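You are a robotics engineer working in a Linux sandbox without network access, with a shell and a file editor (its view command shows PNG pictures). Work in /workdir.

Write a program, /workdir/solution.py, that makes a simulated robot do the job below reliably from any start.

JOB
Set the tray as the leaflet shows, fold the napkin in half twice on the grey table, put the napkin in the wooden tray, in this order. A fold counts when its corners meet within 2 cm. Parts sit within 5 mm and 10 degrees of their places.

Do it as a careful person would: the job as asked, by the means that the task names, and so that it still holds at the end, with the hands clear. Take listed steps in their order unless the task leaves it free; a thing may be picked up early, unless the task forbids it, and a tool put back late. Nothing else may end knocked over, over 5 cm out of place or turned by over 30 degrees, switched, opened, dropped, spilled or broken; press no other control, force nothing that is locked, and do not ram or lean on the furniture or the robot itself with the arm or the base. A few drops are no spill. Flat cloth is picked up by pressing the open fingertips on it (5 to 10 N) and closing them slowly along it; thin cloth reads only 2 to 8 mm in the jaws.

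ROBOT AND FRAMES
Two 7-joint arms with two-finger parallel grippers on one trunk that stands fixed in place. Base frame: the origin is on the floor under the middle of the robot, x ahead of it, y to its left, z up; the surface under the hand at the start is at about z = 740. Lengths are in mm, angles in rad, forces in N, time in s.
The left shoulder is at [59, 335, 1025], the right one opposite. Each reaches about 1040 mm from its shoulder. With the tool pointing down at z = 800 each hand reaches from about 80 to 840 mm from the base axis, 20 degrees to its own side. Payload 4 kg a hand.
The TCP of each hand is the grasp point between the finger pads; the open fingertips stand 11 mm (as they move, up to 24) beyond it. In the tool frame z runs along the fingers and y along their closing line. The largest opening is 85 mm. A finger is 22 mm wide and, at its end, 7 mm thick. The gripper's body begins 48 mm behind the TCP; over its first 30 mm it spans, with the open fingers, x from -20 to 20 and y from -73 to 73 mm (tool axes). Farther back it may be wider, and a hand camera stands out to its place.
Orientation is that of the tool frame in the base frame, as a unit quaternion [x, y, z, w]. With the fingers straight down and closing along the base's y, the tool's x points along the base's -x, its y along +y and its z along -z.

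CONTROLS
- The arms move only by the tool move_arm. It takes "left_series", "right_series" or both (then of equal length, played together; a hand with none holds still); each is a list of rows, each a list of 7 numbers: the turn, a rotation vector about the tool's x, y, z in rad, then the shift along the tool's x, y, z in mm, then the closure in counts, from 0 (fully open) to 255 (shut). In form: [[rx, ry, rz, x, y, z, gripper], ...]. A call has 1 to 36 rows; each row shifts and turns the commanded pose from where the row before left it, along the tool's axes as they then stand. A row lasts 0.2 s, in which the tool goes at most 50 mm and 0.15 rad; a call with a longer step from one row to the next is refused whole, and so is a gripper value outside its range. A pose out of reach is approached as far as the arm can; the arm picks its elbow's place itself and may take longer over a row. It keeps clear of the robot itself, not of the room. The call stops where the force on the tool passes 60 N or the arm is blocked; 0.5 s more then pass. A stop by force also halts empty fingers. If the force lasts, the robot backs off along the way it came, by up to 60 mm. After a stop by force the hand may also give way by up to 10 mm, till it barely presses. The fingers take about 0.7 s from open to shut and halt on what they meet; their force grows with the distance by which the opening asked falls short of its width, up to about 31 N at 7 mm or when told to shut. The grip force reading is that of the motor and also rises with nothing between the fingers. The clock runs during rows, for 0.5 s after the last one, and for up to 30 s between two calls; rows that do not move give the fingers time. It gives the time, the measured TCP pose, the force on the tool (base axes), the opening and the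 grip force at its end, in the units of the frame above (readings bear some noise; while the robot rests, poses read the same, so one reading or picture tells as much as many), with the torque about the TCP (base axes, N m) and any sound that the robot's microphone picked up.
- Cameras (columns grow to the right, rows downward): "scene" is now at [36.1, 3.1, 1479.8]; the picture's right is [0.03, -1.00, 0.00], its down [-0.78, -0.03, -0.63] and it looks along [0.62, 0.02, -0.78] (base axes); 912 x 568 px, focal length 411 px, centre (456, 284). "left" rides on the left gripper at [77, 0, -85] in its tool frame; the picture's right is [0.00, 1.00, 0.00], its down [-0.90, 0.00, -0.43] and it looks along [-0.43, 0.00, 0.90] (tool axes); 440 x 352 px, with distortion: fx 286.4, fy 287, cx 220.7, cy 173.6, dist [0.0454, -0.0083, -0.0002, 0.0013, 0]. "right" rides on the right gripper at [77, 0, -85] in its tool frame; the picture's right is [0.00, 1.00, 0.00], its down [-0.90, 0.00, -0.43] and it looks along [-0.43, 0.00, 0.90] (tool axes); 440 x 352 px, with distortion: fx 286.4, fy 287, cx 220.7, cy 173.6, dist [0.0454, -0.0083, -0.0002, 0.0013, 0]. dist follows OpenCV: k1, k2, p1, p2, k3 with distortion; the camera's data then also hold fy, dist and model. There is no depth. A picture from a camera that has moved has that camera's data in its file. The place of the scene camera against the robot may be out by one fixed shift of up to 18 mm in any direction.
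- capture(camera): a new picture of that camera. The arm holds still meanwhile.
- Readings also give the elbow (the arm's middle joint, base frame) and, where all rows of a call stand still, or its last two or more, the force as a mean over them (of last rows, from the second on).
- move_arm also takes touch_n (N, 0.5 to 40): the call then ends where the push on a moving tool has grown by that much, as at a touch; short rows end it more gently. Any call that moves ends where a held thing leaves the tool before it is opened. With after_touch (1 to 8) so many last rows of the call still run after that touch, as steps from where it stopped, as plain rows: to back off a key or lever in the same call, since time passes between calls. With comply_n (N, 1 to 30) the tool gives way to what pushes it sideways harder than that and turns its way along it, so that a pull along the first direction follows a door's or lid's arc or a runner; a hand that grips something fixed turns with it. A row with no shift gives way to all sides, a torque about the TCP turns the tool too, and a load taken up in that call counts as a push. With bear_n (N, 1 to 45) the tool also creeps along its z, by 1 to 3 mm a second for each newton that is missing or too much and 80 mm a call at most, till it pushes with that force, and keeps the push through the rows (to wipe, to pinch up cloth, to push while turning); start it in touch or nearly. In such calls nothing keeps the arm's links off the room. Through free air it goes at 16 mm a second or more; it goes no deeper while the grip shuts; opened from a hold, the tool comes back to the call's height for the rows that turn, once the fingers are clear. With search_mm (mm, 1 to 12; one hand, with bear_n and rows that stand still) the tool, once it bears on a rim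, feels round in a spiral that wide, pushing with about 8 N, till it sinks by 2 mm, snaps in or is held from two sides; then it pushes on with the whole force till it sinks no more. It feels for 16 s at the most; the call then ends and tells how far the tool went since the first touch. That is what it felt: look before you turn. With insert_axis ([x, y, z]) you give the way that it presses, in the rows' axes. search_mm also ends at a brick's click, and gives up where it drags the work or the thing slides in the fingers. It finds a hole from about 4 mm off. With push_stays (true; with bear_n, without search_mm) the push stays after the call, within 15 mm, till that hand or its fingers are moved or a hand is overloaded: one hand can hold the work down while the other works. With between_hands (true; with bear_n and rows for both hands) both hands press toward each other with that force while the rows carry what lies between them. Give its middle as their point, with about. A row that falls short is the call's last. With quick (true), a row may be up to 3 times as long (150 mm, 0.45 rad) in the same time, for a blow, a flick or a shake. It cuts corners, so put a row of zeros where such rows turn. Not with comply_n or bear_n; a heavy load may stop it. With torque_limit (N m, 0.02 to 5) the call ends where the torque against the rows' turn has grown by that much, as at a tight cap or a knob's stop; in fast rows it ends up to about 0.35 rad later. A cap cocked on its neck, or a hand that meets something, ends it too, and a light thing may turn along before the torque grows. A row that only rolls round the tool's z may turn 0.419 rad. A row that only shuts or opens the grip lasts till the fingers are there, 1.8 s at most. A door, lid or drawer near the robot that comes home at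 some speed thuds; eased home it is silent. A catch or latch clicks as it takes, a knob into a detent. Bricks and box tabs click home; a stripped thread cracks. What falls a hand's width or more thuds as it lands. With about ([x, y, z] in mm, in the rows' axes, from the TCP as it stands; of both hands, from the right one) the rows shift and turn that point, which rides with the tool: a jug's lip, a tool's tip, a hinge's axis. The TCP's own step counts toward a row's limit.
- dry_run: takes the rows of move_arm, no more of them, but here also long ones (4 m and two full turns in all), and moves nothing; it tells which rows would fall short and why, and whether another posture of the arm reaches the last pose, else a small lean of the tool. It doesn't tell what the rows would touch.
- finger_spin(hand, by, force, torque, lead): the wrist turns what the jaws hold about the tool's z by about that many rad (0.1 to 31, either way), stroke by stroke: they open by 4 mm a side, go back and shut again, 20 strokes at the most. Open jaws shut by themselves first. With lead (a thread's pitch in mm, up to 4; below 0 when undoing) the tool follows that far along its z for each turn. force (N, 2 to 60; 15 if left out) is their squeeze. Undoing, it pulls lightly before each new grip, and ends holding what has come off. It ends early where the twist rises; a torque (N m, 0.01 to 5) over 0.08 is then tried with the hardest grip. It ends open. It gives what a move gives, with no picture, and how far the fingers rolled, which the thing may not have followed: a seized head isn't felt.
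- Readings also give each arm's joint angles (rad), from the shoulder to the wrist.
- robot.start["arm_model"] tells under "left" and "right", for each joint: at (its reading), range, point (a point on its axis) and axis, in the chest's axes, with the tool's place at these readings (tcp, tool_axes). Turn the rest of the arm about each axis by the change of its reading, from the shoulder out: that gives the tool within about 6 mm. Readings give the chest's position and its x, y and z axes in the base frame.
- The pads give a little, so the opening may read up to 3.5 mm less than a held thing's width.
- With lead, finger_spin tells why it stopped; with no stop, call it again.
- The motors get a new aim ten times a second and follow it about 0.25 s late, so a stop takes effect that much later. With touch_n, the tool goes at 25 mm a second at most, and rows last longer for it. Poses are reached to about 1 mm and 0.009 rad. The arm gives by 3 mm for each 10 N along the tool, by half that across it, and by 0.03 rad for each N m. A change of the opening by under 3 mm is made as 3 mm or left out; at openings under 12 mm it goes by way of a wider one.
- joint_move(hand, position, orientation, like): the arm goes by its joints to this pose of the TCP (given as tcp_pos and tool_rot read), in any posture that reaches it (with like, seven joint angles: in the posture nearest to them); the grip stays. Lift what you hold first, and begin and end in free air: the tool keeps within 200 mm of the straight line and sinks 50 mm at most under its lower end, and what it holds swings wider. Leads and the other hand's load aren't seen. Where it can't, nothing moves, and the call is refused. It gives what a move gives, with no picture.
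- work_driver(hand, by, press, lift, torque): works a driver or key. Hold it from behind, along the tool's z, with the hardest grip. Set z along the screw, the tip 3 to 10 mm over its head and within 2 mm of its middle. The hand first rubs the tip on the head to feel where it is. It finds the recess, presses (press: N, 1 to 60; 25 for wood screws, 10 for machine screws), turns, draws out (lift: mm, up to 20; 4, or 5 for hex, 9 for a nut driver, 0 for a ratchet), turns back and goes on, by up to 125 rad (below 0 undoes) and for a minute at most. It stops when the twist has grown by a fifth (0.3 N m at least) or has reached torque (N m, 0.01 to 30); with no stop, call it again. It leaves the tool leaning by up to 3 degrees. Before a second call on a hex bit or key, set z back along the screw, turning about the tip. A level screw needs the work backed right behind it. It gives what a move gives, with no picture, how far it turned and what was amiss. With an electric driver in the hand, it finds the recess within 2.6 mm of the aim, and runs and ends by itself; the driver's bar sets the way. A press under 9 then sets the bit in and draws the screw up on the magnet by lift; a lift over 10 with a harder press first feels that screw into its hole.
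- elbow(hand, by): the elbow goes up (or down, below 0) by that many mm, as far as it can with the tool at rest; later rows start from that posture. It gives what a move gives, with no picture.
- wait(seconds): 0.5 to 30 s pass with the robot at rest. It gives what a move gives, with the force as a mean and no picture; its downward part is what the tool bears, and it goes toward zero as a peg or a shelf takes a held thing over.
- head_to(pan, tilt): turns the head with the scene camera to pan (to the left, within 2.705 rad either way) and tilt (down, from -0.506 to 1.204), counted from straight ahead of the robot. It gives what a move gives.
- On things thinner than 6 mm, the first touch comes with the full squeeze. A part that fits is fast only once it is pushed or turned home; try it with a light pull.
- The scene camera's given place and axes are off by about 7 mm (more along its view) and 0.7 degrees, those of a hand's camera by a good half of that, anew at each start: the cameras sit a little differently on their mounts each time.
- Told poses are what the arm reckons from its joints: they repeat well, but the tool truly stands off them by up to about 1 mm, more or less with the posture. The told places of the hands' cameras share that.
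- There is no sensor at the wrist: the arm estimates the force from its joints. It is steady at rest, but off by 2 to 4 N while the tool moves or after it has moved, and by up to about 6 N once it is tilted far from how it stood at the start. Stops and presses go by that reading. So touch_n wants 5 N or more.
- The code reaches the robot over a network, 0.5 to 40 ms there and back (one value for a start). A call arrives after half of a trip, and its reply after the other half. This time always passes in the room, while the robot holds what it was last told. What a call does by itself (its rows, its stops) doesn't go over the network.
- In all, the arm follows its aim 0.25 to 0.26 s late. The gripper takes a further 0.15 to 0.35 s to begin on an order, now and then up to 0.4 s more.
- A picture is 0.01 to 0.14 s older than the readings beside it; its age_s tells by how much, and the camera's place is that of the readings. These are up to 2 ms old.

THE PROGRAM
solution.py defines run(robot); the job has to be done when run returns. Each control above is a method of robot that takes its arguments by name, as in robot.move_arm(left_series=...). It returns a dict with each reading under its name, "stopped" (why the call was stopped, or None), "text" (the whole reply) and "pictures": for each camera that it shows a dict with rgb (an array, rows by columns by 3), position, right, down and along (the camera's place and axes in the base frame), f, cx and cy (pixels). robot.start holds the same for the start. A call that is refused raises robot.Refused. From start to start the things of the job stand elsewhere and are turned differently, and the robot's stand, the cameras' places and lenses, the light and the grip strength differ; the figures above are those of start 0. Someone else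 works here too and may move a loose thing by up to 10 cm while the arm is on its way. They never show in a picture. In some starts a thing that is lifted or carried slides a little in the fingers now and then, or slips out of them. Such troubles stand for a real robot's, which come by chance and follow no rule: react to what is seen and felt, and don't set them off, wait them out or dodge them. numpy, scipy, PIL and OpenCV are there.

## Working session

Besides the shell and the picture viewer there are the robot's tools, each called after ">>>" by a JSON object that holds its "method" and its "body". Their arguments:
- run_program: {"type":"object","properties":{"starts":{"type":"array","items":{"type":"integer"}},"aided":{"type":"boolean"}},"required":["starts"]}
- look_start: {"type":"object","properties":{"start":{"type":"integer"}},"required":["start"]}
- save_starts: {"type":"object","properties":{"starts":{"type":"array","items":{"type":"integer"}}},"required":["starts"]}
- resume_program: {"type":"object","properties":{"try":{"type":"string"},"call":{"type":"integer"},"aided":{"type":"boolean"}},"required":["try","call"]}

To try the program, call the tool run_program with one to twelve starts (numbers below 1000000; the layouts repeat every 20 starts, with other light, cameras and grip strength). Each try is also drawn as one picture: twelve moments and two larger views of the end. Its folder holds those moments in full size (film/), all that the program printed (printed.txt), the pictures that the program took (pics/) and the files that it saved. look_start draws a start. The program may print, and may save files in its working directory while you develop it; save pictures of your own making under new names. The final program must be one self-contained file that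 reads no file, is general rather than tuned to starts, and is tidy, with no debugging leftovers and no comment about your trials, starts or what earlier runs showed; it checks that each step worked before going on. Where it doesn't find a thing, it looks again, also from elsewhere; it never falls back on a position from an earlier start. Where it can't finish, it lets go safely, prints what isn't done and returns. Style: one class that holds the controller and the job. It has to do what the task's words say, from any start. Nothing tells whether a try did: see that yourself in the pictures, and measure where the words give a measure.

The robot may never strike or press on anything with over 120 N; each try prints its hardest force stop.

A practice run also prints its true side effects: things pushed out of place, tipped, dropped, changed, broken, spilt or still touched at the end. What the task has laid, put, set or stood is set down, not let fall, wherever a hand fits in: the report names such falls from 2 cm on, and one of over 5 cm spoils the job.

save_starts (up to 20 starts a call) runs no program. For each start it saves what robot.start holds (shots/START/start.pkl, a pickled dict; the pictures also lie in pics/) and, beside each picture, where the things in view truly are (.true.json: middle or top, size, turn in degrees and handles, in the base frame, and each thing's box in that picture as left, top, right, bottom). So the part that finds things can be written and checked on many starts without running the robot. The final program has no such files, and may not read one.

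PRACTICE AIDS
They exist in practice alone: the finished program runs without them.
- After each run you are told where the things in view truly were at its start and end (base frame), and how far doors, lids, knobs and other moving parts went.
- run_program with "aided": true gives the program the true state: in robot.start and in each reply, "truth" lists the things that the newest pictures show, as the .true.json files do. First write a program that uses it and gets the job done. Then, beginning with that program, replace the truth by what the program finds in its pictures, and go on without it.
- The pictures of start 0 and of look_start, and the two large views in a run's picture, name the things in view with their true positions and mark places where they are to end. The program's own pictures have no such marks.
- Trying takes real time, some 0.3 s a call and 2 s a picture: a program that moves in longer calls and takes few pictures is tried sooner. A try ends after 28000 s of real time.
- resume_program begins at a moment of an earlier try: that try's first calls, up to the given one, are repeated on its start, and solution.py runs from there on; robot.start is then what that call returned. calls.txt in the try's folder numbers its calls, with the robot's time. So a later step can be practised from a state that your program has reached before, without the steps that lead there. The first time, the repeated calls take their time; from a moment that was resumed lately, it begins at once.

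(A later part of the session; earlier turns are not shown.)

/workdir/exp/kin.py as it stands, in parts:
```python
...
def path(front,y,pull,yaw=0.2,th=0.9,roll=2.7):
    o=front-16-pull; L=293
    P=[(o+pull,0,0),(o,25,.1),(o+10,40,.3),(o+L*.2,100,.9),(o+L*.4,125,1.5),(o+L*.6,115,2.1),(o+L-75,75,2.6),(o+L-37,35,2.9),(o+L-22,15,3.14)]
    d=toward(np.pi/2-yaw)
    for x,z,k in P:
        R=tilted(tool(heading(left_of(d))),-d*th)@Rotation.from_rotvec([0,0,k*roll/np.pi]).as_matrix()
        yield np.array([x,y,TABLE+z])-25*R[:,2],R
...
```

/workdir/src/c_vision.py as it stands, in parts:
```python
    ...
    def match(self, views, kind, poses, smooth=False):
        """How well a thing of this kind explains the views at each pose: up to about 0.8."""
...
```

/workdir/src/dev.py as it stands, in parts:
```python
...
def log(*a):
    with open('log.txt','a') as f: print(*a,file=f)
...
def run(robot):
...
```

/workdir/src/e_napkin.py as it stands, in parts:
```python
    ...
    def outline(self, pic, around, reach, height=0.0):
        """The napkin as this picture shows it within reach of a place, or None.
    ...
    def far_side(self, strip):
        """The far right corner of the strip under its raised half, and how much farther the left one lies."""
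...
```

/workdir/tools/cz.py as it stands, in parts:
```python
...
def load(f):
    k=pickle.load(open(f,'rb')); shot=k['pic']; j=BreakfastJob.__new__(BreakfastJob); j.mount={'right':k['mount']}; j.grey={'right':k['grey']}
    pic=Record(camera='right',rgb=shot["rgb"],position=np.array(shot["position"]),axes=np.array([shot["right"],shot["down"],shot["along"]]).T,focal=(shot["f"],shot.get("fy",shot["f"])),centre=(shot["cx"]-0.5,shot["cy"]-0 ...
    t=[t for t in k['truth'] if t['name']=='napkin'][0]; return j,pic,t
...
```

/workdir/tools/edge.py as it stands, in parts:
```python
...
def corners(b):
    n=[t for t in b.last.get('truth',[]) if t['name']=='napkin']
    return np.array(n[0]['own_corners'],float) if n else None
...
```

>>> {"method": "run_program", "body": {"starts": [252,253,254,255,256,257,258,259,260,262,226,231], "aided": true}}

```text
start 252: the program ran to its end; ended at 328 s after 140 calls; force stops 0; side effects: none; picture: runs/060_start252/film.png
truly, at the start (base frame, mm): breakfast tray middle [616.0, -148.0, 751.0], turned -91.0 degrees; egg cup middle [341.0, -107.0, 758.0], turned 84.0 degrees; boiled egg middle [366.0, 189.0, 768.0], turned 38.0 degrees; egg cup middle [444.0, -159.0, 758.0], turned 91.0 degrees; boiled egg middle [440.0, -83.0, 772.0], turned 96.0 degrees; egg spoon middle [404.0, -214.0, 748.0], turned -88.0 degrees; egg spoon middle [410.0, -295.0, 748.0], turned -116.0 degrees; salt pot middle [348.0, -380.0, 768.0], turned -77.0 degrees; pepper pot middle [404.0, -379.0, 768.0], turned -15.0 degrees; mustard pot middle [536.0, -391.0, 757.0], turned 106.0 degrees; mustard lid middle [374.0, 94.0, 754.0], turned 9.0 degrees; napkin middle [592.0, 283.0, 740.0], its own corners [[413.0,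 415.0, 741.0], [460.0, 116.0, 741.0], [761.0, 157.0, 741.0], [714.0, 456.0, 741.0]], 100% lying open; grey table top [647.0, 34.0, 740.0], turned 90.0 degrees; wooden tray top [618.0, -68.0, 748.0], turned -91.0 degrees; pulp holder middle [436.0, -46.0, 749.0], turned 96.0 degrees
truly, at the end (base frame, mm): breakfast tray middle [616.0, -148.0, 751.0], turned -91.0 degrees; egg cup middle [341.0, -107.0, 758.0], turned 84.0 degrees; boiled egg middle [618.0, -210.0, 780.0], turned -21.0 degrees; egg cup middle [444.0, -159.0, 758.0], turned 91.0 degrees; boiled egg middle [440.0, -83.0, 772.0], turned 96.0 degrees; mustard lid middle [615.0, -282.0, 772.0], turned -45.0 degrees; napkin middle [611.0, -66.0, 752.0], its own corners [[551.0, 12.0, 751.0], [553.0, 12.0, 750.0], [548.0, 15.0, 749.0], [552.0, 16.0, 749.0]], 27% lying open; grey table top [647.0, 34.0, 740.0], turned 90.0 degrees; wooden tray top [618.0, -68.0, 748.0], turned -91.0 degrees

start 253: the program ran to its end; ended at 318 s after 129 calls; force stops 0; side effects: none; picture: runs/060_start253/film.png
truly, at the start (base frame, mm): breakfast tray middle [659.0, -137.0, 751.0], turned -92.0 degrees; egg cup middle [403.0, -153.0, 758.0], turned 93.0 degrees; boiled egg middle [409.0, 40.0, 772.0], turned 85.0 degrees; egg cup middle [490.0, -140.0, 758.0], turned 89.0 degrees; boiled egg middle [403.0, -33.0, 772.0], turned 85.0 degrees; egg spoon middle [460.0, -214.0, 748.0], turned -100.0 degrees; egg spoon middle [458.0, -293.0, 748.0], turned -97.0 degrees; salt pot middle [453.0, -369.0, 768.0], turned -73.0 degrees; pepper pot middle [386.0, -405.0, 768.0], turned -19.0 degrees; mustard pot middle [603.0, -385.0, 757.0], turned -42.0 degrees; mustard lid middle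 [401.0, 203.0, 754.0], turned -108.0 degrees; napkin middle [605.0, 246.0, 740.0], its own corners [[455.0, 410.0, 741.0], [442.0, 108.0, 741.0], [745.0, 89.0, 741.0], [758.0, 391.0, 741.0]], 100% lying open; grey table top [697.0, 34.0, 740.0], turned 90.0 degrees; wooden tray top [661.0, -57.0, 748.0], turned -92.0 degrees; pulp holder middle [406.0, 3.0, 749.0], turned 85.0 degrees
truly, at the end (base frame, mm): breakfast tray middle [659.0, -137.0, 751.0], turned -92.0 degrees; boiled egg middle [660.0, -199.0, 780.0], turned 39.0 degrees; boiled egg middle [403.0, -33.0, 772.0], turned 85.0 degrees; mustard lid middle [655.0, -273.0, 772.0], turned -166.0 degrees; napkin middle [660.0, -54.0, 751.0], its own corners [[592.0, 22.0, 751.0], [592.0, 21.0, 750.0], [600.0, 25.0, 749.0], [604.0, 24.0, 749.0]], 27% lying open; wooden tray top [661.0, -57.0, 748.0], turned -92.0 degrees

start 254: the program ran to its end; ended at 313 s after 128 calls; force stops 0; side effects: none; picture: runs/060_start254/film.png
truly, at the start (base frame, mm): breakfast tray middle [710.0, -150.0, 751.0], turned -94.0 degrees; egg cup middle [421.0, -44.0, 758.0], turned 157.0 degrees; boiled egg middle [520.0, 32.0, 772.0], turned 84.0 degrees; egg cup middle [506.0, -146.0, 758.0], turned 106.0 degrees; boiled egg middle [513.0, -42.0, 772.0], turned 84.0 degrees; egg spoon middle [471.0, -210.0, 748.0], turned -97.0 degrees; egg spoon middle [495.0, -264.0, 748.0], turned -88.0 degrees; salt pot middle [434.0, -386.0, 768.0], turned 130.0 degrees; pepper pot middle [460.0, -316.0, 768.0], turned 122.0 degrees; mustard pot middle [520.0, -330.0, 757.0], turned 90.0 degrees; mustard lid middle [477.0, 215.0, 754.0], turned -40.0 degrees; napkin middle [686.0, 256.0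, 740.0], its own corners [[531.0, 415.0, 741.0], [528.0, 113.0, 741.0], [832.0, 104.0, 741.0], [834.0, 406.0, 741.0]], 100% lying open; grey table top [747.0, 34.0, 740.0], turned 90.0 degrees; wooden tray top [716.0, -71.0, 748.0], turned -94.0 degrees; pulp holder middle [517.0, -5.0, 749.0], turned 84.0 degrees
truly, at the end (base frame, mm): breakfast tray middle [710.0, -150.0, 751.0], turned -94.0 degrees; egg cup middle [421.0, -44.0, 758.0], turned 157.0 degrees; boiled egg middle [708.0, -212.0, 780.0], turned 45.0 degrees; boiled egg middle [513.0, -42.0, 772.0], turned 84.0 degrees; mustard lid middle [701.0, -285.0, 772.0], turned -95.0 degrees; napkin middle [712.0, -66.0, 752.0], its own corners [[648.0, 10.0, 751.0], [650.0, 10.0, 750.0], [655.0, 19.0, 749.0], [660.0, 19.0, 749.0]], 27% lying open; grey table top [747.0, 34.0, 740.0], turned 90.0 degrees; wooden tray top [716.0, -71.0, 748.0], turned -94.0 degrees

start 255: the program ran to its end; ended at 278 s after 117 calls; force stops 0; side effects: none; picture: runs/060_start255/film.png
truly, at the start (base frame, mm): breakfast tray middle [598.0, -92.0, 751.0], turned -87.0 degrees; egg cup middle [389.0, -93.0, 758.0], turned 67.0 degrees; boiled egg middle [389.0, 59.0, 772.0], turned 88.0 degrees; egg cup middle [349.0, -324.0, 758.0], turned -102.0 degrees; boiled egg middle [387.0, -15.0, 772.0], turned 88.0 degrees; egg spoon middle [399.0, -179.0, 748.0], turned -98.0 degrees; egg spoon middle [316.0, -219.0, 748.0], turned 178.0 degrees; salt pot middle [597.0, -337.0, 768.0], turned 112.0 degrees; pepper pot middle [376.0, -244.0, 768.0], turned 87.0 degrees; mustard pot middle [433.0, -279.0, 757.0], turned -72.0 degrees; mustard lid middle [333.0, 150.0, 754.0], turned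 -107.0 degrees; napkin middle [551.0, 303.0, 740.0], its own corners [[372.0, 434.0, 741.0], [419.0, 136.0, 741.0], [720.0, 177.0, 741.0], [673.0, 475.0, 741.0]], 100% lying open; grey table top [647.0, 84.0, 740.0], turned 90.0 degrees; wooden tray top [594.0, -12.0, 748.0], turned -87.0 degrees; pulp holder middle [388.0, 22.0, 749.0], turned 88.0 degrees; breakfast leaflet middle [868.0, -111.0, 873.0], turned -91.0 degrees
truly, at the end (base frame, mm): breakfast tray middle [598.0, -93.0, 751.0], turned -87.0 degrees; boiled egg middle [605.0, -153.0, 780.0], turned 38.0 degrees; boiled egg middle [387.0, -15.0, 772.0], turned 88.0 degrees; napkin middle [588.0, -8.0, 751.0], its own corners [[518.0, 62.0, 751.0], [521.0, 61.0, 750.0], [518.0, 67.0, 749.0], [522.0, 69.0, 749.0]], 28% lying open; grey table top [647.0, 84.0, 740.0], turned 90.0 degrees; wooden tray top [595.0, -13.0, 748.0], turned -87.0 degrees

start 256: the program ran to its end; ended at 227 s after 97 calls; force stops 0; side effects: none; picture: runs/060_start256/film.png
truly, at the start (base frame, mm): breakfast tray middle [698.0, -54.0, 751.0], turned -91.0 degrees; egg cup middle [444.0, -41.0, 758.0], turned 100.0 degrees; boiled egg middle [459.0, 116.0, 772.0], turned 84.0 degrees; egg cup middle [537.0, -56.0, 758.0], turned 96.0 degrees; boiled egg middle [451.0, 43.0, 772.0], turned 84.0 degrees; egg spoon middle [468.0, -117.0, 748.0], turned -97.0 degrees; egg spoon middle [495.0, -165.0, 748.0], turned -88.0 degrees; salt pot middle [444.0, -211.0, 768.0], turned -84.0 degrees; pepper pot middle [501.0, -278.0, 768.0], turned 13.0 degrees; mustard pot middle [599.0, -297.0, 757.0], turned -131.0 degrees; mustard lid middle [449.0, 274.0, 754.0], turned 3.0 degrees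; napkin middle [682.0, 334.0, 740.0], its own corners [[546.0, 509.0, 741.0], [508.0, 209.0, 741.0], [809.0, 166.0, 741.0], [847.0, 466.0, 741.0]], 100% lying open; grey table top [747.0, 134.0, 740.0], turned 90.0 degrees; wooden tray top [699.0, 26.0, 748.0], turned -91.0 degrees; pulp holder middle [455.0, 79.0, 749.0], turned 84.0 degrees; breakfast leaflet middle [932.0, 9.0, 873.0], turned -89.0 degrees
truly, at the end (base frame, mm): breakfast tray middle [698.0, -54.0, 751.0], turned -91.0 degrees; egg cup middle [444.0, -41.0, 758.0], turned 100.0 degrees; boiled egg middle [700.0, -115.0, 780.0], turned 36.0 degrees; egg cup middle [537.0, -56.0, 758.0], turned 96.0 degrees; boiled egg middle [451.0, 43.0, 772.0], turned 84.0 degrees; mustard lid middle [698.0, -187.0, 772.0], turned -53.0 degrees; napkin middle [669.0, 275.0, 746.0], its own corners [[620.0, 180.0, 742.0], [614.0, 173.0, 741.0], [663.0, 180.0, 742.0], [660.0, 188.0, 741.0]], 30% lying open; grey table top [747.0, 134.0, 740.0], turned 90.0 degrees
Not done: folding the napkin, putting the napkin in the tray (the napkin does not lie neatly folded).

start 257: the program ran to its end; ended at 314 s after 131 calls; force stops 0; side effects: none; picture: runs/060_start257/film.png
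truly, at the start (base frame, mm): breakfast tray middle [722.0, -145.0, 751.0], turned -88.0 degrees; egg cup middle [541.0, -78.0, 758.0], turned 63.0 degrees; boiled egg middle [456.0, 61.0, 772.0], turned 94.0 degrees; egg cup middle [485.0, -376.0, 758.0], turned -67.0 degrees; boiled egg middle [460.0, -91.0, 768.0], turned -125.0 degrees; egg spoon middle [511.0, -180.0, 748.0], turned -95.0 degrees; egg spoon middle [528.0, -271.0, 748.0], turned -102.0 degrees; salt pot middle [555.0, -339.0, 768.0], turned 70.0 degrees; pepper pot middle [441.0, -313.0, 768.0], turned 86.0 degrees; mustard pot middle [671.0, -387.0, 757.0], turned 81.0 degrees; mustard lid middle [459.0, 150.0, 754.0], turned -66.0 degrees; napkin middle [691.0, 238.0, 740.0], its own corners [[545.0, 406.0, 741.0], [525.0, 104.0, 741.0], [828.0, 78.0, 741.0], [848.0, 379.0, 741.0]], 100% lying open; grey table top [747.0, 34.0, 740.0], turned 90.0 degrees; wooden tray top [719.0, -65.0, 748.0], turned -88.0 degrees; pulp holder middle [458.0, 24.0, 749.0], turned 94.0 degrees
truly, at the end (base frame, mm): breakfast tray middle [722.0, -145.0, 751.0], turned -88.0 degrees; egg cup middle [541.0, -78.0, 758.0], turned 63.0 degrees; boiled egg middle [727.0, -207.0, 780.0], turned 48.0 degrees; boiled egg middle [460.0, -91.0, 768.0], turned -125.0 degrees; egg spoon middle [511.0, -180.0, 748.0], turned -95.0 degrees; mustard lid middle [728.0, -280.0, 772.0], turned -116.0 degrees; napkin middle [715.0, -62.0, 752.0], its own corners [[645.0, 8.0, 751.0], [650.0, 8.0, 751.0], [650.0, 17.0, 750.0], [653.0, 16.0, 749.0]], 27% lying open; grey table top [747.0, 34.0, 740.0], turned 90.0 degrees

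start 258: the program ran to its end; ended at 292 s after 128 calls; force stops 0; side effects: none; picture: runs/060_start258/film.png
truly, at the start (base frame, mm): breakfast tray middle [679.0, -93.0, 751.0], turned -85.0 degrees; egg cup middle [377.0, -107.0, 758.0], turned -8.0 degrees; boiled egg middle [415.0, 56.0, 772.0], turned 108.0 degrees; egg cup middle [453.0, -108.0, 758.0], turned 83.0 degrees; boiled egg middle [438.0, -14.0, 772.0], turned 108.0 degrees; egg spoon middle [437.0, -170.0, 748.0], turned -89.0 degrees; egg spoon middle [438.0, -238.0, 748.0], turned -87.0 degrees; salt pot middle [383.0, -324.0, 768.0], turned 156.0 degrees; pepper pot middle [501.0, -287.0, 768.0], turned 113.0 degrees; mustard pot middle [491.0, -350.0, 757.0], turned 139.0 degrees; mustard lid middle [405.0, 136.0, 754.0], turned -88.0 degrees; napkin middle [637.0, 301.0, 740.0], its own corners [[497.0, 474.0, 741.0], [466.0, 173.0, 741.0], [768.0, 136.0, 741.0], [799.0, 436.0, 741.0]], 100% lying open; grey table top [697.0, 84.0, 740.0], turned 90.0 degrees; wooden tray top [672.0, -13.0, 748.0], turned -85.0 degrees; pulp holder middle [426.0, 21.0, 749.0], turned 108.0 degrees; breakfast leaflet middle [924.0, -60.0, 873.0], turned -90.0 degrees
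truly, at the end (base frame, mm): breakfast tray middle [679.0, -93.0, 751.0], turned -85.0 degrees; boiled egg middle [687.0, -155.0, 780.0], turned 60.0 degrees; boiled egg middle [438.0, -14.0, 772.0], turned 108.0 degrees; mustard lid middle [691.0, -229.0, 772.0], turned -142.0 degrees; napkin middle [668.0, -10.0, 751.0], its own corners [[599.0, 59.0, 751.0], [599.0, 58.0, 750.0], [596.0, 65.0, 749.0], [600.0, 66.0, 749.0]], 27% lying open; wooden tray top [672.0, -13.0, 748.0], turned -85.0 degrees

start 259: the program ran to its end; ended at 344 s after 139 calls; force stops 0; side effects: none; picture: runs/060_start259/film.png
truly, at the start (base frame, mm): breakfast tray middle [723.0, -129.0, 751.0], turned -90.0 degrees; egg cup middle [469.0, -70.0, 758.0], turned 69.0 degrees; boiled egg middle [472.0, 190.0, 768.0], turned 94.0 degrees; egg cup middle [554.0, -150.0, 758.0], turned 64.0 degrees; boiled egg middle [552.0, -62.0, 772.0], turned 93.0 degrees; egg spoon middle [475.0, -221.0, 748.0], turned -92.0 degrees; egg spoon middle [649.0, -410.0, 748.0], turned -166.0 degrees; salt pot middle [530.0, -282.0, 768.0], turned 95.0 degrees; pepper pot middle [465.0, -319.0, 768.0], turned -1.0 degrees; mustard pot middle [528.0, -342.0, 757.0], turned 144.0 degrees; mustard lid middle [474.0, 105.0, 754.0], turned 82.0 degrees; napkin middle [706.0, 262.0, 740.0], its own corners [[578.0, 443.0, 741.0], [528.0, 145.0, 741.0], [827.0, 89.0, 741.0], [877.0, 387.0, 741.0]], 100% lying open; grey table top [747.0, 34.0, 740.0], turned 90.0 degrees; wooden tray top [724.0, -49.0, 748.0], turned -90.0 degrees; pulp holder middle [550.0, -25.0, 749.0], turned 93.0 degrees
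truly, at the end (base frame, mm): breakfast tray middle [723.0, -129.0, 751.0], turned -90.0 degrees; egg cup middle [469.0, -70.0, 758.0], turned 69.0 degrees; boiled egg middle [726.0, -189.0, 780.0], turned 43.0 degrees; boiled egg middle [552.0, -62.0, 772.0], turned 93.0 degrees; mustard lid middle [727.0, -263.0, 772.0], turned 38.0 degrees; napkin middle [718.0, -45.0, 752.0], its own corners [[652.0, 30.0, 750.0], [649.0, 27.0, 750.0], [651.0, 30.0, 749.0], [656.0, 31.0, 749.0]], 27% lying open; wooden tray top [724.0, -49.0, 748.0], turned -90.0 degrees

start 260: the program ran to its end; ended at 326 s after 129 calls; force stops 0; side effects: none; picture: runs/060_start260/film.png
truly, at the start (base frame, mm): breakfast tray middle [717.0, -252.0, 751.0], turned 100.0 degrees; egg cup middle [463.0, -141.0, 758.0], turned 90.0 degrees; boiled egg middle [499.0, 12.0, 772.0], turned 90.0 degrees; egg cup middle [531.0, -154.0, 758.0], turned 90.0 degrees; boiled egg middle [499.0, -62.0, 772.0], turned 90.0 degrees; egg spoon middle [493.0, -227.0, 748.0], turned -84.0 degrees; egg spoon middle [472.0, -289.0, 748.0], turned 102.0 degrees; salt pot middle [469.0, -373.0, 768.0], turned -24.0 degrees; pepper pot middle [415.0, -359.0, 768.0], turned 13.0 degrees; mustard pot middle [536.0, -371.0, 757.0], turned -4.0 degrees; mustard lid middle [480.0, 159.0, 754.0], turned 70.0 degrees; napkin middle [710.0, 268.0, 740.0], its own corners [[528.0, 395.0, 741.0], [582.0, 97.0, 741.0], [882.0, 146.0, 741.0], [828.0, 443.0, 741.0]], 100% lying open; grey table top [747.0, 34.0, 740.0], turned 90.0 degrees; wooden tray top [731.0, -331.0, 748.0], turned 100.0 degrees; pulp holder middle [499.0, -25.0, 749.0], turned 90.0 degrees
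truly, at the end (base frame, mm): breakfast tray middle [717.0, -252.0, 751.0], turned 100.0 degrees; egg cup middle [463.0, -141.0, 758.0], turned 90.0 degrees; boiled egg middle [778.0, -176.0, 780.0], turned 51.0 degrees; egg cup middle [531.0, -154.0, 758.0], turned 90.0 degrees; boiled egg middle [499.0, -62.0, 772.0], turned 90.0 degrees; egg spoon middle [493.0, -227.0, 748.0], turned -84.0 degrees; mustard lid middle [696.0, -120.0, 772.0], turned 18.0 degrees; napkin middle [725.0, -327.0, 751.0], its own corners [[649.0, -263.0, 751.0], [650.0, -266.0, 750.0], [648.0, -260.0, 749.0], [653.0, -256.0, 749.0]], 27% lying open; grey table top [747.0, 34.0, 740.0], turned 90.0 degrees

start 262: the program ran to its end; ended at 356 s after 144 calls; force stops 0; side effects: none; picture: runs/060_start262/film.png
truly, at the start (base frame, mm): breakfast tray middle [723.0, -246.0, 751.0], turned 87.0 degrees; egg cup middle [459.0, -159.0, 758.0], turned 90.0 degrees; boiled egg middle [490.0, -4.0, 772.0], turned 68.0 degrees; egg cup middle [531.0, -153.0, 758.0], turned 90.0 degrees; boiled egg middle [662.0, 8.0, 768.0], turned 123.0 degrees; egg spoon middle [497.0, -217.0, 748.0], turned -89.0 degrees; egg spoon middle [479.0, -279.0, 748.0], turned -95.0 degrees; salt pot middle [550.0, -377.0, 768.0], turned 169.0 degrees; pepper pot middle [434.0, -357.0, 768.0], turned 46.0 degrees; mustard pot middle [491.0, -345.0, 757.0], turned 95.0 degrees; mustard lid middle [473.0, 147.0, 754.0], turned 60.0 degrees; napkin middle [712.0, 258.0, 740.0], its own corners [[587.0, 441.0, 741.0], [533.0, 143.0, 741.0], [830.0, 83.0, 741.0], [885.0, 381.0, 741.0]], 100% lying open; grey table top [747.0, 34.0, 740.0], turned 90.0 degrees; wooden tray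 top [719.0, -326.0, 748.0], turned 87.0 degrees; pulp holder middle [476.0, -38.0, 749.0], turned 68.0 degrees
truly, at the end (base frame, mm): breakfast tray middle [723.0, -246.0, 751.0], turned 87.0 degrees; egg cup middle [459.0, -159.0, 758.0], turned 90.0 degrees; boiled egg middle [800.0, -186.0, 780.0], turned 32.0 degrees; egg cup middle [531.0, -153.0, 758.0], turned 90.0 degrees; boiled egg middle [726.0, -183.0, 780.0], turned 94.0 degrees; mustard lid middle [732.0, -110.0, 772.0], turned 12.0 degrees; napkin middle [713.0, -320.0, 751.0], its own corners [[653.0, -239.0, 752.0], [648.0, -241.0, 750.0], [655.0, -243.0, 750.0], [657.0, -244.0, 749.0]], 27% lying open; grey table top [747.0, 34.0, 740.0], turned 90.0 degrees

start 226: the program ran to its end; ended at 329 s after 138 calls; force stops 0; side effects: none; picture: runs/060_start226/film.png
truly, at the start (base frame, mm): breakfast tray middle [580.0, -93.0, 751.0], turned 93.0 degrees; egg cup middle [398.0, -15.0, 758.0], turned 114.0 degrees; boiled egg middle [313.0, 108.0, 772.0], turned 85.0 degrees; egg cup middle [374.0, -98.0, 758.0], turned 99.0 degrees; boiled egg middle [306.0, 34.0, 772.0], turned 85.0 degrees; egg spoon middle [320.0, -165.0, 748.0], turned -84.0 degrees; egg spoon middle [323.0, -381.0, 748.0], turned 171.0 degrees; salt pot middle [334.0, -277.0, 768.0], turned -170.0 degrees; pepper pot middle [419.0, -210.0, 768.0], turned -90.0 degrees; mustard pot middle [393.0, -312.0, 757.0], turned 60.0 degrees; mustard lid middle [308.0, 180.0, 754.0], turned -77.0 degrees; napkin middle [512.0, 347.0, 740.0], its own corners [[354.0, 503.0, 741.0], [357.0, 200.0, 741.0], [660.0, 198.0, 741.0], [657.0, 500.0, 741.0]], 100% lying open; grey table top [597.0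, 84.0, 740.0], turned 90.0 degrees; wooden tray top [584.0, -173.0, 748.0], turned 93.0 degrees; pulp holder middle [309.0, 71.0, 749.0], turned 85.0 degrees; breakfast leaflet middle [827.0, -97.0, 873.0], turned -92.0 degrees
truly, at the end (base frame, mm): breakfast tray middle [580.0, -93.0, 751.0], turned 93.0 degrees; egg cup middle [398.0, -15.0, 758.0], turned 114.0 degrees; napkin middle [581.0, -167.0, 751.0], its own corners [[512.0, -91.0, 751.0], [513.0, -91.0, 750.0], [510.0, -98.0, 749.0], [514.0, -99.0, 749.0]], 27% lying open; grey table top [597.0, 84.0, 740.0], turned 90.0 degrees

start 231: the program ran to its end; ended at 280 s after 118 calls; force stops 0; side effects: none; picture: runs/060_start231/film.png
truly, at the start (base frame, mm): breakfast tray middle [612.0, -140.0, 751.0], turned -97.0 degrees; egg cup middle [347.0, -126.0, 758.0], turned 89.0 degrees; boiled egg middle [404.0, 36.0, 772.0], turned 81.0 degrees; egg cup middle [426.0, -120.0, 758.0], turned 74.0 degrees; boiled egg middle [392.0, -37.0, 772.0], turned 81.0 degrees; egg spoon middle [368.0, -216.0, 748.0], turned -96.0 degrees; egg spoon middle [399.0, -262.0, 748.0], turned -92.0 degrees; salt pot middle [415.0, -379.0, 768.0], turned -39.0 degrees; pepper pot middle [329.0, -402.0, 768.0], turned 175.0 degrees; mustard pot middle [341.0, -324.0, 757.0], turned -32.0 degrees; mustard lid middle [350.0, 147.0, 754.0], turned -135.0 degrees; napkin middle [577.0, 242.0, 740.0], its own corners [[417.0, 396.0, 741.0], [424.0, 93.0, 741.0], [727.0, 94.0, 741.0], [721.0, 397.0, 741.0]], 100% lying open; grey table top [647.0, 34.0, 740.0], turned 90.0 degrees; wooden tray top [621.0, -60.0, 748.0], turned -97.0 degrees; pulp holder middle [398.0, 0.0, 749.0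], turned 81.0 degrees; breakfast leaflet middle [870.0, -178.0, 873.0], turned -90.0 degrees
truly, at the end (base frame, mm): breakfast tray middle [612.0, -140.0, 751.0], turned -97.0 degrees; boiled egg middle [606.0, -203.0, 780.0], turned 34.0 degrees; egg cup middle [426.0, -120.0, 758.0], turned 74.0 degrees; boiled egg middle [392.0, -37.0, 772.0], turned 81.0 degrees; napkin middle [616.0, -57.0, 751.0], its own corners [[564.0, 25.0, 751.0], [563.0, 25.0, 750.0], [565.0, 32.0, 749.0], [571.0, 34.0, 749.0]], 28% lying open; grey table top [647.0, 34.0, 740.0], turned 90.0 degrees; wooden tray top [621.0, -60.0, 748.0], turned -97.0 degrees
```

```bash
cd /workdir; python3 tools/cz.py 060; cut -c1-170 runs/060_start256/log.txt; for d in runs/060_*; do echo $d $(grep '^EY' $d/log.txt | sed 's/[][,]/ /g' | awk '{if($5>m){m=$5;l=$0}} END{print l}'); done; grep '^EY' runs/060_start253/log.txt | cut -c1-120
```

```text
060 226 M15 a  6,  9 c -1 | M13 a  3, 10 c  2 | M 8 a  0,  8 c  4
060 231 M 8 a  2, -4 c 13 | M 7 a  1, -2 c 16 | M12 a -3, -9 c 20
060 252 M11 a  7,  2 c  8 | M 8 a  4,  1 c 12 | M 6 a  2, -3 c 16
060 253 M16 a  6,  2 c -2 | M12 a -8,  1 c  1 | M12 a-10, -4 c  2
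060 254 M17 a  9, -3 c  6 | M11 a -5, -5 c  9 | M15 a -8,-10 c 12
060 255 M19 a 12,  0 c 10 | M 8 a  1, -2 c 14 | M 8 a -1, -7 c 18
060 257 M16 a  7, -1 c  4 | M11 a -4, -4 c  9 | M11 a -4, -9 c 14
060 258 M16 a 10,  0 c  9 | M 9 a  4, -2 c 14 | M 8 a  1, -7 c 20
060 259 M 7 a  0,  1 c  4 | M 6 a -1,  2 c  8 | M 8 a -3, -2 c 12
060 260 M18 a 10,  0 c  8 | M 8 a  1, -2 c 12 | M10 a -2, -6 c 18
060 262 M11 a  1,  5 c -4 | M14 a -7,  7 c -3 | M10 a -6,  3 c  2
mean [13.8  6.4  1.2  4.9  9.7 -0.9  0.2  8.6 10.  -2.9 -4.2 12.7] 
sd [3.8 3.8 3.3 5.2 2.5 4.2 4.4 5.9 2.5 3.6 5.2 6.7]
[11.86  1.28 -1.07] 1.4
  [6] MOVED boiled egg [[459.0, 116.0, 772.0], [451.0, 43.0, 772.0]] -> [459. 116. 872.] tcp [455. 111. 884.]
  [7] MOVED boiled egg [[459.0, 116.0, 872.0], [451.0, 43.0, 772.0]] -> [ 700. -115.  780.] tcp [ 692. -116.  891.]
  [11] MOVED mustard lid [[449.0, 274.0, 754.0]] -> [448. 273. 853.] tcp [445. 267. 876.]
  [12] MOVED mustard lid [[448.0, 273.0, 853.0]] -> [ 698. -187.  772.] tcp [ 690. -187.  896.]
[14] napkin front 402.0
N p5 f0 [276 336] -0.15 [303 304 301 300] 
N p6 f0 [174 320] 0.11 [303 303 300 300] 
N pinch True 2.0 3.2
EY 39 elbow [402, 356, 1268] [713, 336, 924] [436, 301, 924] [-0.1, 1.0, -0.2, 0.7, 0.1, 1.5, -0.2]
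EY 43 move_ [422, 367, 1236] [697, 294, 794] [419, 292, 795] [-0.1, 1.0, -0.3, 1.0, 0.3, 1.1, -0.2]
EY 44 elbow [420, 344, 1242] [697, 294, 794] [419, 292, 795] [-0.0, 1.0, -0.2, 1.0, 0.2, 1.1, -0.2]
EY 48 elbow [422, 342, 1238] [697, 317, 774] [420, 313, 773] [-0.0, 1.0, -0.1, 1.1, 0.1, 1.0, -0.1]
N p8 f1 [152 265] -0.04 [312 305 137 149]  m9,9
N pinch True 4.0
N p9 f1 [132 274] -0.05 [308 296 133 149]  m9,14
N clamp True 2.0 [ 12 -21   1 -34]
N unclamp 2.0 [ 0.5  0.3 -0.3]
N p13+ fNone [265 279] 0.48 [190 153 147 143]  M49 AB-44,-8
real 691 clock 216.7 calls 92
runs/060_start226 EY 84 move_ 344 370 1333 494 338 794 479 216 791 -0.1 0.8 -0.2 1.7 0.1 0.9 -1.7
runs/060_start231 EY 32 move_ 388 384 1282 596 231 794 320 232 795 -0.1 0.9 -0.6 1.4 0.6 1.0 -0.6
runs/060_start252 EY 44 move_ 388 387 1283 596 232 795 320 230 794 -0.2 0.9 -0.6 1.4 0.6 1.0 -0.6
runs/060_start253 EY 38 elbow 385 333 1292 649 275 814 371 274 814 0.0 0.9 -0.2 1.3 0.2 1.0 -0.2
runs/060_start254 EY 43 elbow 426 321 1232 698 232 794 419 231 795 0.0 1.1 -0.3 1.0 0.3 1.1 -0.3
runs/060_start255
runs/060_start256 EY 43 move_ 422 367 1236 697 294 794 419 292 795 -0.1 1.0 -0.3 1.0 0.3 1.1 -0.2
runs/060_start257 EY 47 elbow 427 325 1230 698 248 776 420 248 776 0.0 1.1 -0.2 1.0 0.2 1.1 -0.2
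runs/060_start258
runs/060_start259 EY 43 move_ 438 377 1205 698 231 794 420 231 795 -0.1 1.1 -0.7 1.0 0.7 1.2 -0.5
runs/060_start260 EY 43 move_ 434 366 1214 698 230 794 420 231 795 -0.1 1.1 -0.6 1.0 0.6 1.2 -0.5
runs/060_start262 EY 53 elbow 417 342 1248 697 274 814 420 274 815 -0.0 1.0 -0.3 1.0 0.2 1.2 -0.2
EY 32 elbow [388, 294, 1286] [647, 160, 858] [370, 159, 858] [0.1, 0.9, -0.3, 1.1, 0.3, 1.2, -0.5]
EY 38 elbow [385, 333, 1292] [649, 275, 814] [371, 274, 814] [0.0, 0.9, -0.2, 1.3, 0.2, 1.0, -0.2]
```

```bash
cd /workdir; grep -h '^N clamp\|^N p.* f1\|^N unclamp' runs/060_*/log.txt | cut -c1-100 | paste - - - - - - | cut -c1-330 | head -14; ls runs/060_start256/p*.png; python3 tools/mo.py 3 '060_start256/p008' '060_start256/p009' '060_start256/p010' '060_start256/p011' '060_start256/p012' '060_start256/p013'; cat tools/mo.py
```

```text
N p9 f1 [194 248] -0.00 [307 308 147 151]  m7,7	N p11 f1 [134 270] 0.03 [309 291 140 151]  m7,7	N clamp True 2.0 [  1 -32  -1 -29]	N unclamp 2.0 [-0.1 -0.1  0. ]	N clamp True 2.8 [ 15 -35  13 -32   3 -33  -1 -27]	N unclamp 2.8 [-1.8 -0.5  2.6]
N p7 f1 [162 197] -0.00 [306 305 147 149]  m5,8	N p8 f1 [149 202] 0.04 [309 288 140 149]  m5,7	N p9 f1 [132 209] 0.02 [306 290 144 149]  m5,7	N clamp True 2.0 [  4 -32   0 -30]	N unclamp 2.0 [ 0.2 -0.  -0.1]	N clamp True 3.2 [  7 -32   6 -33  10 -35   8 -28]
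N unclamp 2.8 [-0.2  0.6  0.5]	N p9 f1 [158 195] -0.00 [308 308 148 151]  m5,7	N p10 f1 [145 200] 0.03 [310 287 138 150]  m5,7	N p11 f1 [135 204] 0.02 [307 293 141 151]  m5,6	N clamp True 1.9 [  4 -31  -1 -32]	N unclamp 1.9 [ 0.2 -0.  -0.2]
N clamp True 3.2 [  5 -31   7 -28   5 -34   2 -27]	N unclamp 3.2 [-0.3  0.5  0.7]	N p7 f1 [154 195] 0.01 [310 306 145 149]  m7,8	N p8 f1 [141 201] 0.05 [311 288 143 149]  m6,7	N p9 f1 [129 205] 0.04 [306 288 144 149]  m7,7	N clamp True 2.0 [  8 -32   2 -30]
N unclamp 2.0 [ 0.5  0.2 -0.4]	N clamp True 3.2 [  5 -37   3 -33   7 -28   4 -20]	N unclamp 3.2 [-0.2  0.6  0.6]	N p8 f1 [155 195] 0.00 [310 306 146 150]  m6,7	N p9 f1 [143 200] 0.04 [310 285 141 149]  m5,7	N p10 f1 [131 204] 0.03 [307 288 143 150]  m6,6
N clamp True 2.3 [  7 -32   3 -29]	N unclamp 2.1 [ 1.8 -0.6 -2.2]	N clamp True 3.1 [  2 -38   2 -33   9 -33   7 -26]	N unclamp 3.1 [-0.1  0.7  0.6]	N p7 f1 [154 223] 0.01 [309 307 147 151]  m7,8	N p8 f1 [140 230] 0.01 [309 290 141 150]  m6,7
N p9 f1 [134 232] 0.02 [308 287 144 150]  m6,7	N clamp True 1.9 [  5 -31   0 -32]	N unclamp 1.9 [ 0.1 -0.  -0.1]	N clamp True 3.1 [  5 -36   5 -29   9 -35   4 -29]	N unclamp 3.1 [-0.2  0.5  0.6]	N p8 f1 [152 265] -0.04 [312 305 137 149]  m9,9
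N p9 f1 [132 274] -0.05 [308 296 133 149]  m9,14	N clamp True 2.0 [ 12 -21   1 -34]	N unclamp 2.0 [ 0.5  0.3 -0.3]	N p9 f1 [154 200] 0.00 [308 306 146 150]  m7,8	N p10 f1 [143 205] 0.05 [310 288 142 150]  m6,7	N p11 f1 [130 210] 0.04 [304 288 145 150]  m6,6
N clamp True 2.0 [  7 -33   4 -29]	N unclamp 2.0 [ 1.8 -0.6 -2.2]	N clamp True 3.6 [  3 -36   4 -28  10 -29   7 -22]	N unclamp 3.2 [-0.1  0.6  0.7]	N p8 f1 [158 226] 0.00 [307 307 147 151]  m5,7	N p9 f1 [148 230] 0.03 [310 288 137 150]  m5,7
N p10 f1 [133 236] 0.02 [306 292 141 151]  m5,6	N clamp True 1.9 [  5 -31   1 -31]	N unclamp 1.9 [ 0.3  0.1 -0.2]	N clamp True 3.4 [  6 -32   8 -28  11 -33   6 -28]	N unclamp 3.0 [-0.   0.6  0.6]	N p8 f1 [161 197] -0.01 [307 306 147 149]  m6,8
N p9 f1 [147 202] 0.04 [310 285 141 150]  m6,6	N p10 f1 [134 208] 0.02 [307 288 144 150]  m6,7	N clamp True 2.4 [  4 -33   0 -30]	N unclamp 2.0 [ 1.8 -0.6 -2.2]	N clamp True 3.1 [  8 -35   4 -37   4 -35   0 -28]	N unclamp 3.1 [-0.1  0.6  0.6]
N p8 f1 [158 194] -0.00 [310 307 147 149]  m6,7	N p9 f1 [145 199] 0.04 [311 285 141 149]  m6,6	N p10 f1 [132 205] 0.02 [307 288 144 149]  m5,6	N clamp True 2.1 [  6 -34   1 -31]	N unclamp 2.1 [ 1.8 -0.6 -2.2]	N clamp True 3.3 [  7 -36   6 -31   8 -34   7 -29]
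N unclamp 3.3 [-0.4  0.1  1.7]	N p9 f1 [161 194] -0.01 [307 305 147 148]  m6,9	N p10 f1 [148 200] 0.02 [309 287 139 149]  m6,7	N p11 f1 [133 206] 0.02 [304 289 140 149]  m6,7	N clamp True 2.0 [  6 -30   0 -31]	N unclamp 2.0 [ 1.8 -0.6 -2.2]
N clamp True 3.1 [ 11 -33   8 -35   5 -29   1 -21]	N unclamp 2.8 [-0.5  0.2  1.4]				
runs/060_start256/p000.png
runs/060_start256/p001.png
runs/060_start256/p002.png
runs/060_start256/p003.png
runs/060_start256/p004.png
runs/060_start256/p005.png
runs/060_start256/p006.png
runs/060_start256/p007.png
runs/060_start256/p008.png
runs/060_start256/p009.png
runs/060_start256/p010.png
runs/060_start256/p011.png
runs/060_start256/p012.png
runs/060_start256/p013.png
import sys,cv2,numpy as np,glob
# mo.py cols 'run_start/name[:x0,y0,x1,y1]'...
cols=int(sys.argv[1]); ims=[]; W,H=(440,352) if cols<5 else (330,264) if cols<8 else (200,160)
for g in sys.argv[2:]:
    g,*c=g.split(':')
    for f in sorted(glob.glob('/workdir/runs/'+g+'.png')):
        i=cv2.imread(f)
        if c: x0,y0,x1,y1=map(int,c[0].split(',')); i=i[y0:y1,x0:x1]
        elif i.shape[1]>500: i=i[100:460,180:630]
        i=cv2.resize(i,(W,H),interpolation=cv2.INTER_AREA); cv2.putText(i,f.split('start')[-1][:-4],(3,14),0,0.45,(0,255,255),1); ims.append(i)
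while len(ims)%cols: ims.append(np.zeros((H,W,3),np.uint8))
cv2.imwrite('/workdir/view/a.png',np.vstack([np.hstack(ims[i:i+cols]) for i in range(0,len(ims),cols)]))
```

View /workdir/view/a.png

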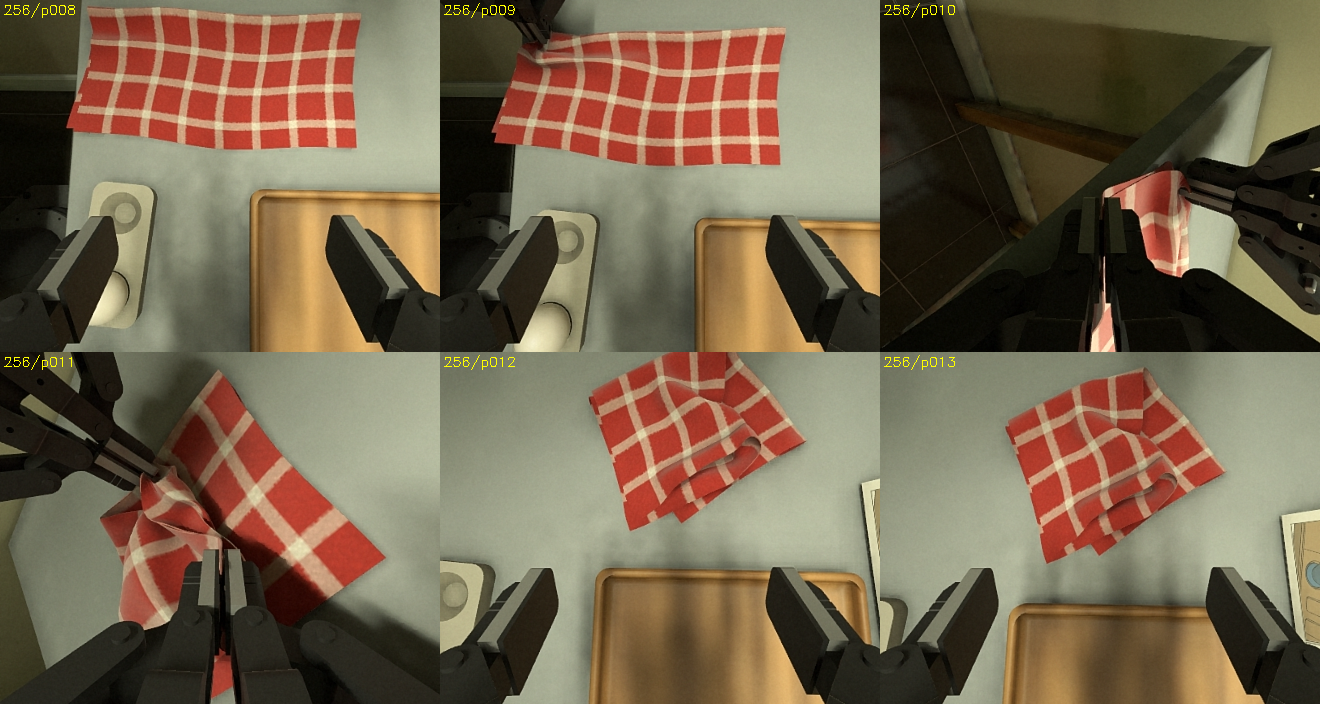

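```bash
cd /workdir; python3 - <<'E'
import pickle
for k in range(8,14):
    d=pickle.load(open('runs/060_start256/p%03d.pkl'%k,'rb')); t=[t for t in d['truth'] if t['name']=='napkin'][0]; print(k,d['call'],t['own_corners'])
E
sed -n '70,95p' runs/060_start256/calls.txt; cat runs/060_start256/printed.txt | cut -c1-200; ls runs/060_start256/film; python3 - <<'E'
import sys,pickle,numpy as np
sys.path.insert(0,'/workdir/tools')
exec(open('/workdir/tools/cz.py').read().split("if __name__")[0])
j,pic,t=load('/workdir/runs/060_start256/p009.pkl'); strip=j.outline(pic,np.array(t['centre'],float),320); print(strip.corners.round())
j,pic,t=load('/workdir/runs/060_start256/p011.pkl'); j.picture=lambda c:pic; print(j.far_side(strip))
E
```

```text
8 56 [[391.0, 207.0, 741.0], [400.0, 203.0, 742.0], [702.0, 184.0, 741.0], [694.0, 189.0, 741.0]]
9 63 [[370.0, 231.0, 736.0], [377.0, 219.0, 741.0], [679.0, 193.0, 741.0], [671.0, 198.0, 741.0]]
10 68 [[372.0, 237.0, 758.0], [381.0, 225.0, 766.0], [678.0, 193.0, 741.0], [671.0, 198.0, 741.0]]
11 75 [[634.0, 215.0, 795.0], [617.0, 202.0, 794.0], [665.0, 184.0, 741.0], [659.0, 191.0, 741.0]]
12 88 [[620.0, 180.0, 742.0], [614.0, 173.0, 741.0], [663.0, 180.0, 742.0], [660.0, 188.0, 741.0]]
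13 90 [[620.0, 180.0, 742.0], [614.0, 173.0, 741.0], [663.0, 180.0, 742.0], [660.0, 188.0, 741.0]]
70 172.6 s move_arm
71 174.3 s move_arm
72 176.0 s move_arm
73 177.7 s move_arm
74 179.4 s move_arm
75 179.4 s capture
76 181.0 s move_arm
77 182.9 s move_arm
78 184.4 s move_arm
79 188.7 s move_arm
80 190.1 s move_arm
81 193.2 s move_arm
82 194.7 s move_arm
83 197.1 s move_arm
84 197.8 s move_arm
85 203.1 s joint_move
86 204.0 s move_arm
87 209.9 s joint_move
88 209.9 s capture
89 211.4 s joint_move
90 211.4 s capture
91 215.9 s joint_move
92 216.7 s joint_move
93 219.5 s head_to
94 220.3 s joint_move
95 223.3 s move_arm
Not done: folding the napkin, putting the napkin in the tray (the napkin does not lie neatly folded).
00_0s.png
01_16s.png
02_29s.png
03_39s.png
04_50s.png
05_71s.png
06_102s.png
07_123s.png
08_147s.png
09_165s.png
10_195s.png
11_227s.png
[[372. 217. 740.]
 [396. 346. 740.]
 [691. 341. 740.]
 [678. 193. 740.]]
(array([669.94567266, 185.01008762, 740.        ]), np.float64(40.806680053696255))
```

```bash
cd /workdir; for d in runs/05[4-9]_* runs/060_*; do awk -v d=${d#runs/} '/^N pinch True [0-9.]+ [0-9.]+/{p=$4" "$5; w=1; next} w&&/^N p[0-9]/{print d,p,$0; w=0}' $d/log.txt; done | sed 's/\[ */[/g' | awk '{print $1,$2,$3,$6,$9,$10,$11,$12,$13,$14}' > /tmp/f1.txt; wc -l /tmp/f1.txt; awk '$2>2.5||$3>2.5' /tmp/f1.txt; echo; awk '{print $2,$3}' /tmp/f1.txt | sort | uniq -c | sort -rn | head; grep '256\|_start.[13579]6 ' /tmp/f1.txt
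python3 - <<'E'
import glob,re,subprocess
A=[]
for d in sorted(glob.glob('/workdir/runs/060_*')):
    L=open(d+'/log.txt').read().split('\n'); i=[i for i,l in enumerate(L) if l.startswith('N clamp True')][0]
    k=int(re.match(r'N p(\d+)',[l for l in L[:i] if re.match(r'N p\d',l)][-1])[1]); A.append(d.split('/')[-1]+'/p%03d'%(k+2))
subprocess.run(['python3','tools/mo.py','4']+A)
E
```

```text
80 /tmp/f1.txt
054_start220 2.4 3.5 f1 -0.01 [310 306 147 149] m6,7
054_start222 2.1 2.8 f1 0.01 [310 307 147 150] m5,9
054_start223 2.0 3.9 f1 0.00 [308 308 147 151] m6,6
054_start229 3.6 2.0 f1 -0.01 [307 307 147 150] m6,7
055_start220 2.4 2.7 f1 -0.01 [309 306 146 150] m6,8
055_start223 4.3 2.0 f1 -0.00 [308 307 146 149] m6,6
055_start229 2.8 2.4 f1 -0.00 [310 307 148 150] m6,8
055_start231 2.4 2.8 f1 -0.01 [307 306 146 148] m5,8
056_start223 3.9 4.3 f1 0.00 [308 307 148 150] m6,8
056_start227 3.8 2.9 f1 -0.01 [309 307 147 151] m6,7
056_start229 4.1 2.0 f1 -0.00 [310 307 148 149] m6,7
057_start220 1.9 2.7 f1 -0.02 [308 306 146 149] m6,8
057_start223 4.7 2.0 f1 -0.00 [310 307 147 149] m6,7
057_start227 2.6 1.9 f1 -0.01 [309 307 147 150] m6,6
058_start254 4.4 2.3 f1 -0.00 [309 307 146 149] m6,7
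058_start257 4.4 2.9 f1 -0.01 [306 304 146 149] m5,6
058_start258 3.0 1.9 f1 -0.01 [307 306 147 151] m6,7
058_start259 2.4 3.7 f1 -0.00 [307 307 146 149] m7,8
059_start257 3.2 3.6 f1 -0.01 [307 305 146 150] m6,7
059_start258 4.6 4.2 f1 -0.00 [309 306 148 149] m7,7
060_start252 3.8 1.9 f1 -0.00 [308 308 148 151] m5,7
060_start254 2.3 3.6 f1 0.00 [310 306 146 150] m6,7
060_start255 1.9 2.9 f1 0.01 [309 307 147 151] m7,8
060_start256 2.0 3.2 f1 -0.04 [312 305 137 149] m9,9
060_start257 2.9 3.6 f1 0.00 [308 306 146 150] m7,8
060_start260 2.7 2.1 f1 -0.00 [310 307 147 149] m6,7

     12 2.0 2.0
      9 1.9 1.9
      8 2.1 2.1
      6 2.5 2.5
      5 2.4 2.4
      4 2.0 2.4
      2 2.4 1.9
      1 4.7 2.0
      1 4.6 4.2
      1 4.4 2.9
059_start256 2.5 2.5 f1 -0.01 [309 305 146 149] m8,8
060_start256 2.0 3.2 f1 -0.04 [312 305 137 149] m9,9
```

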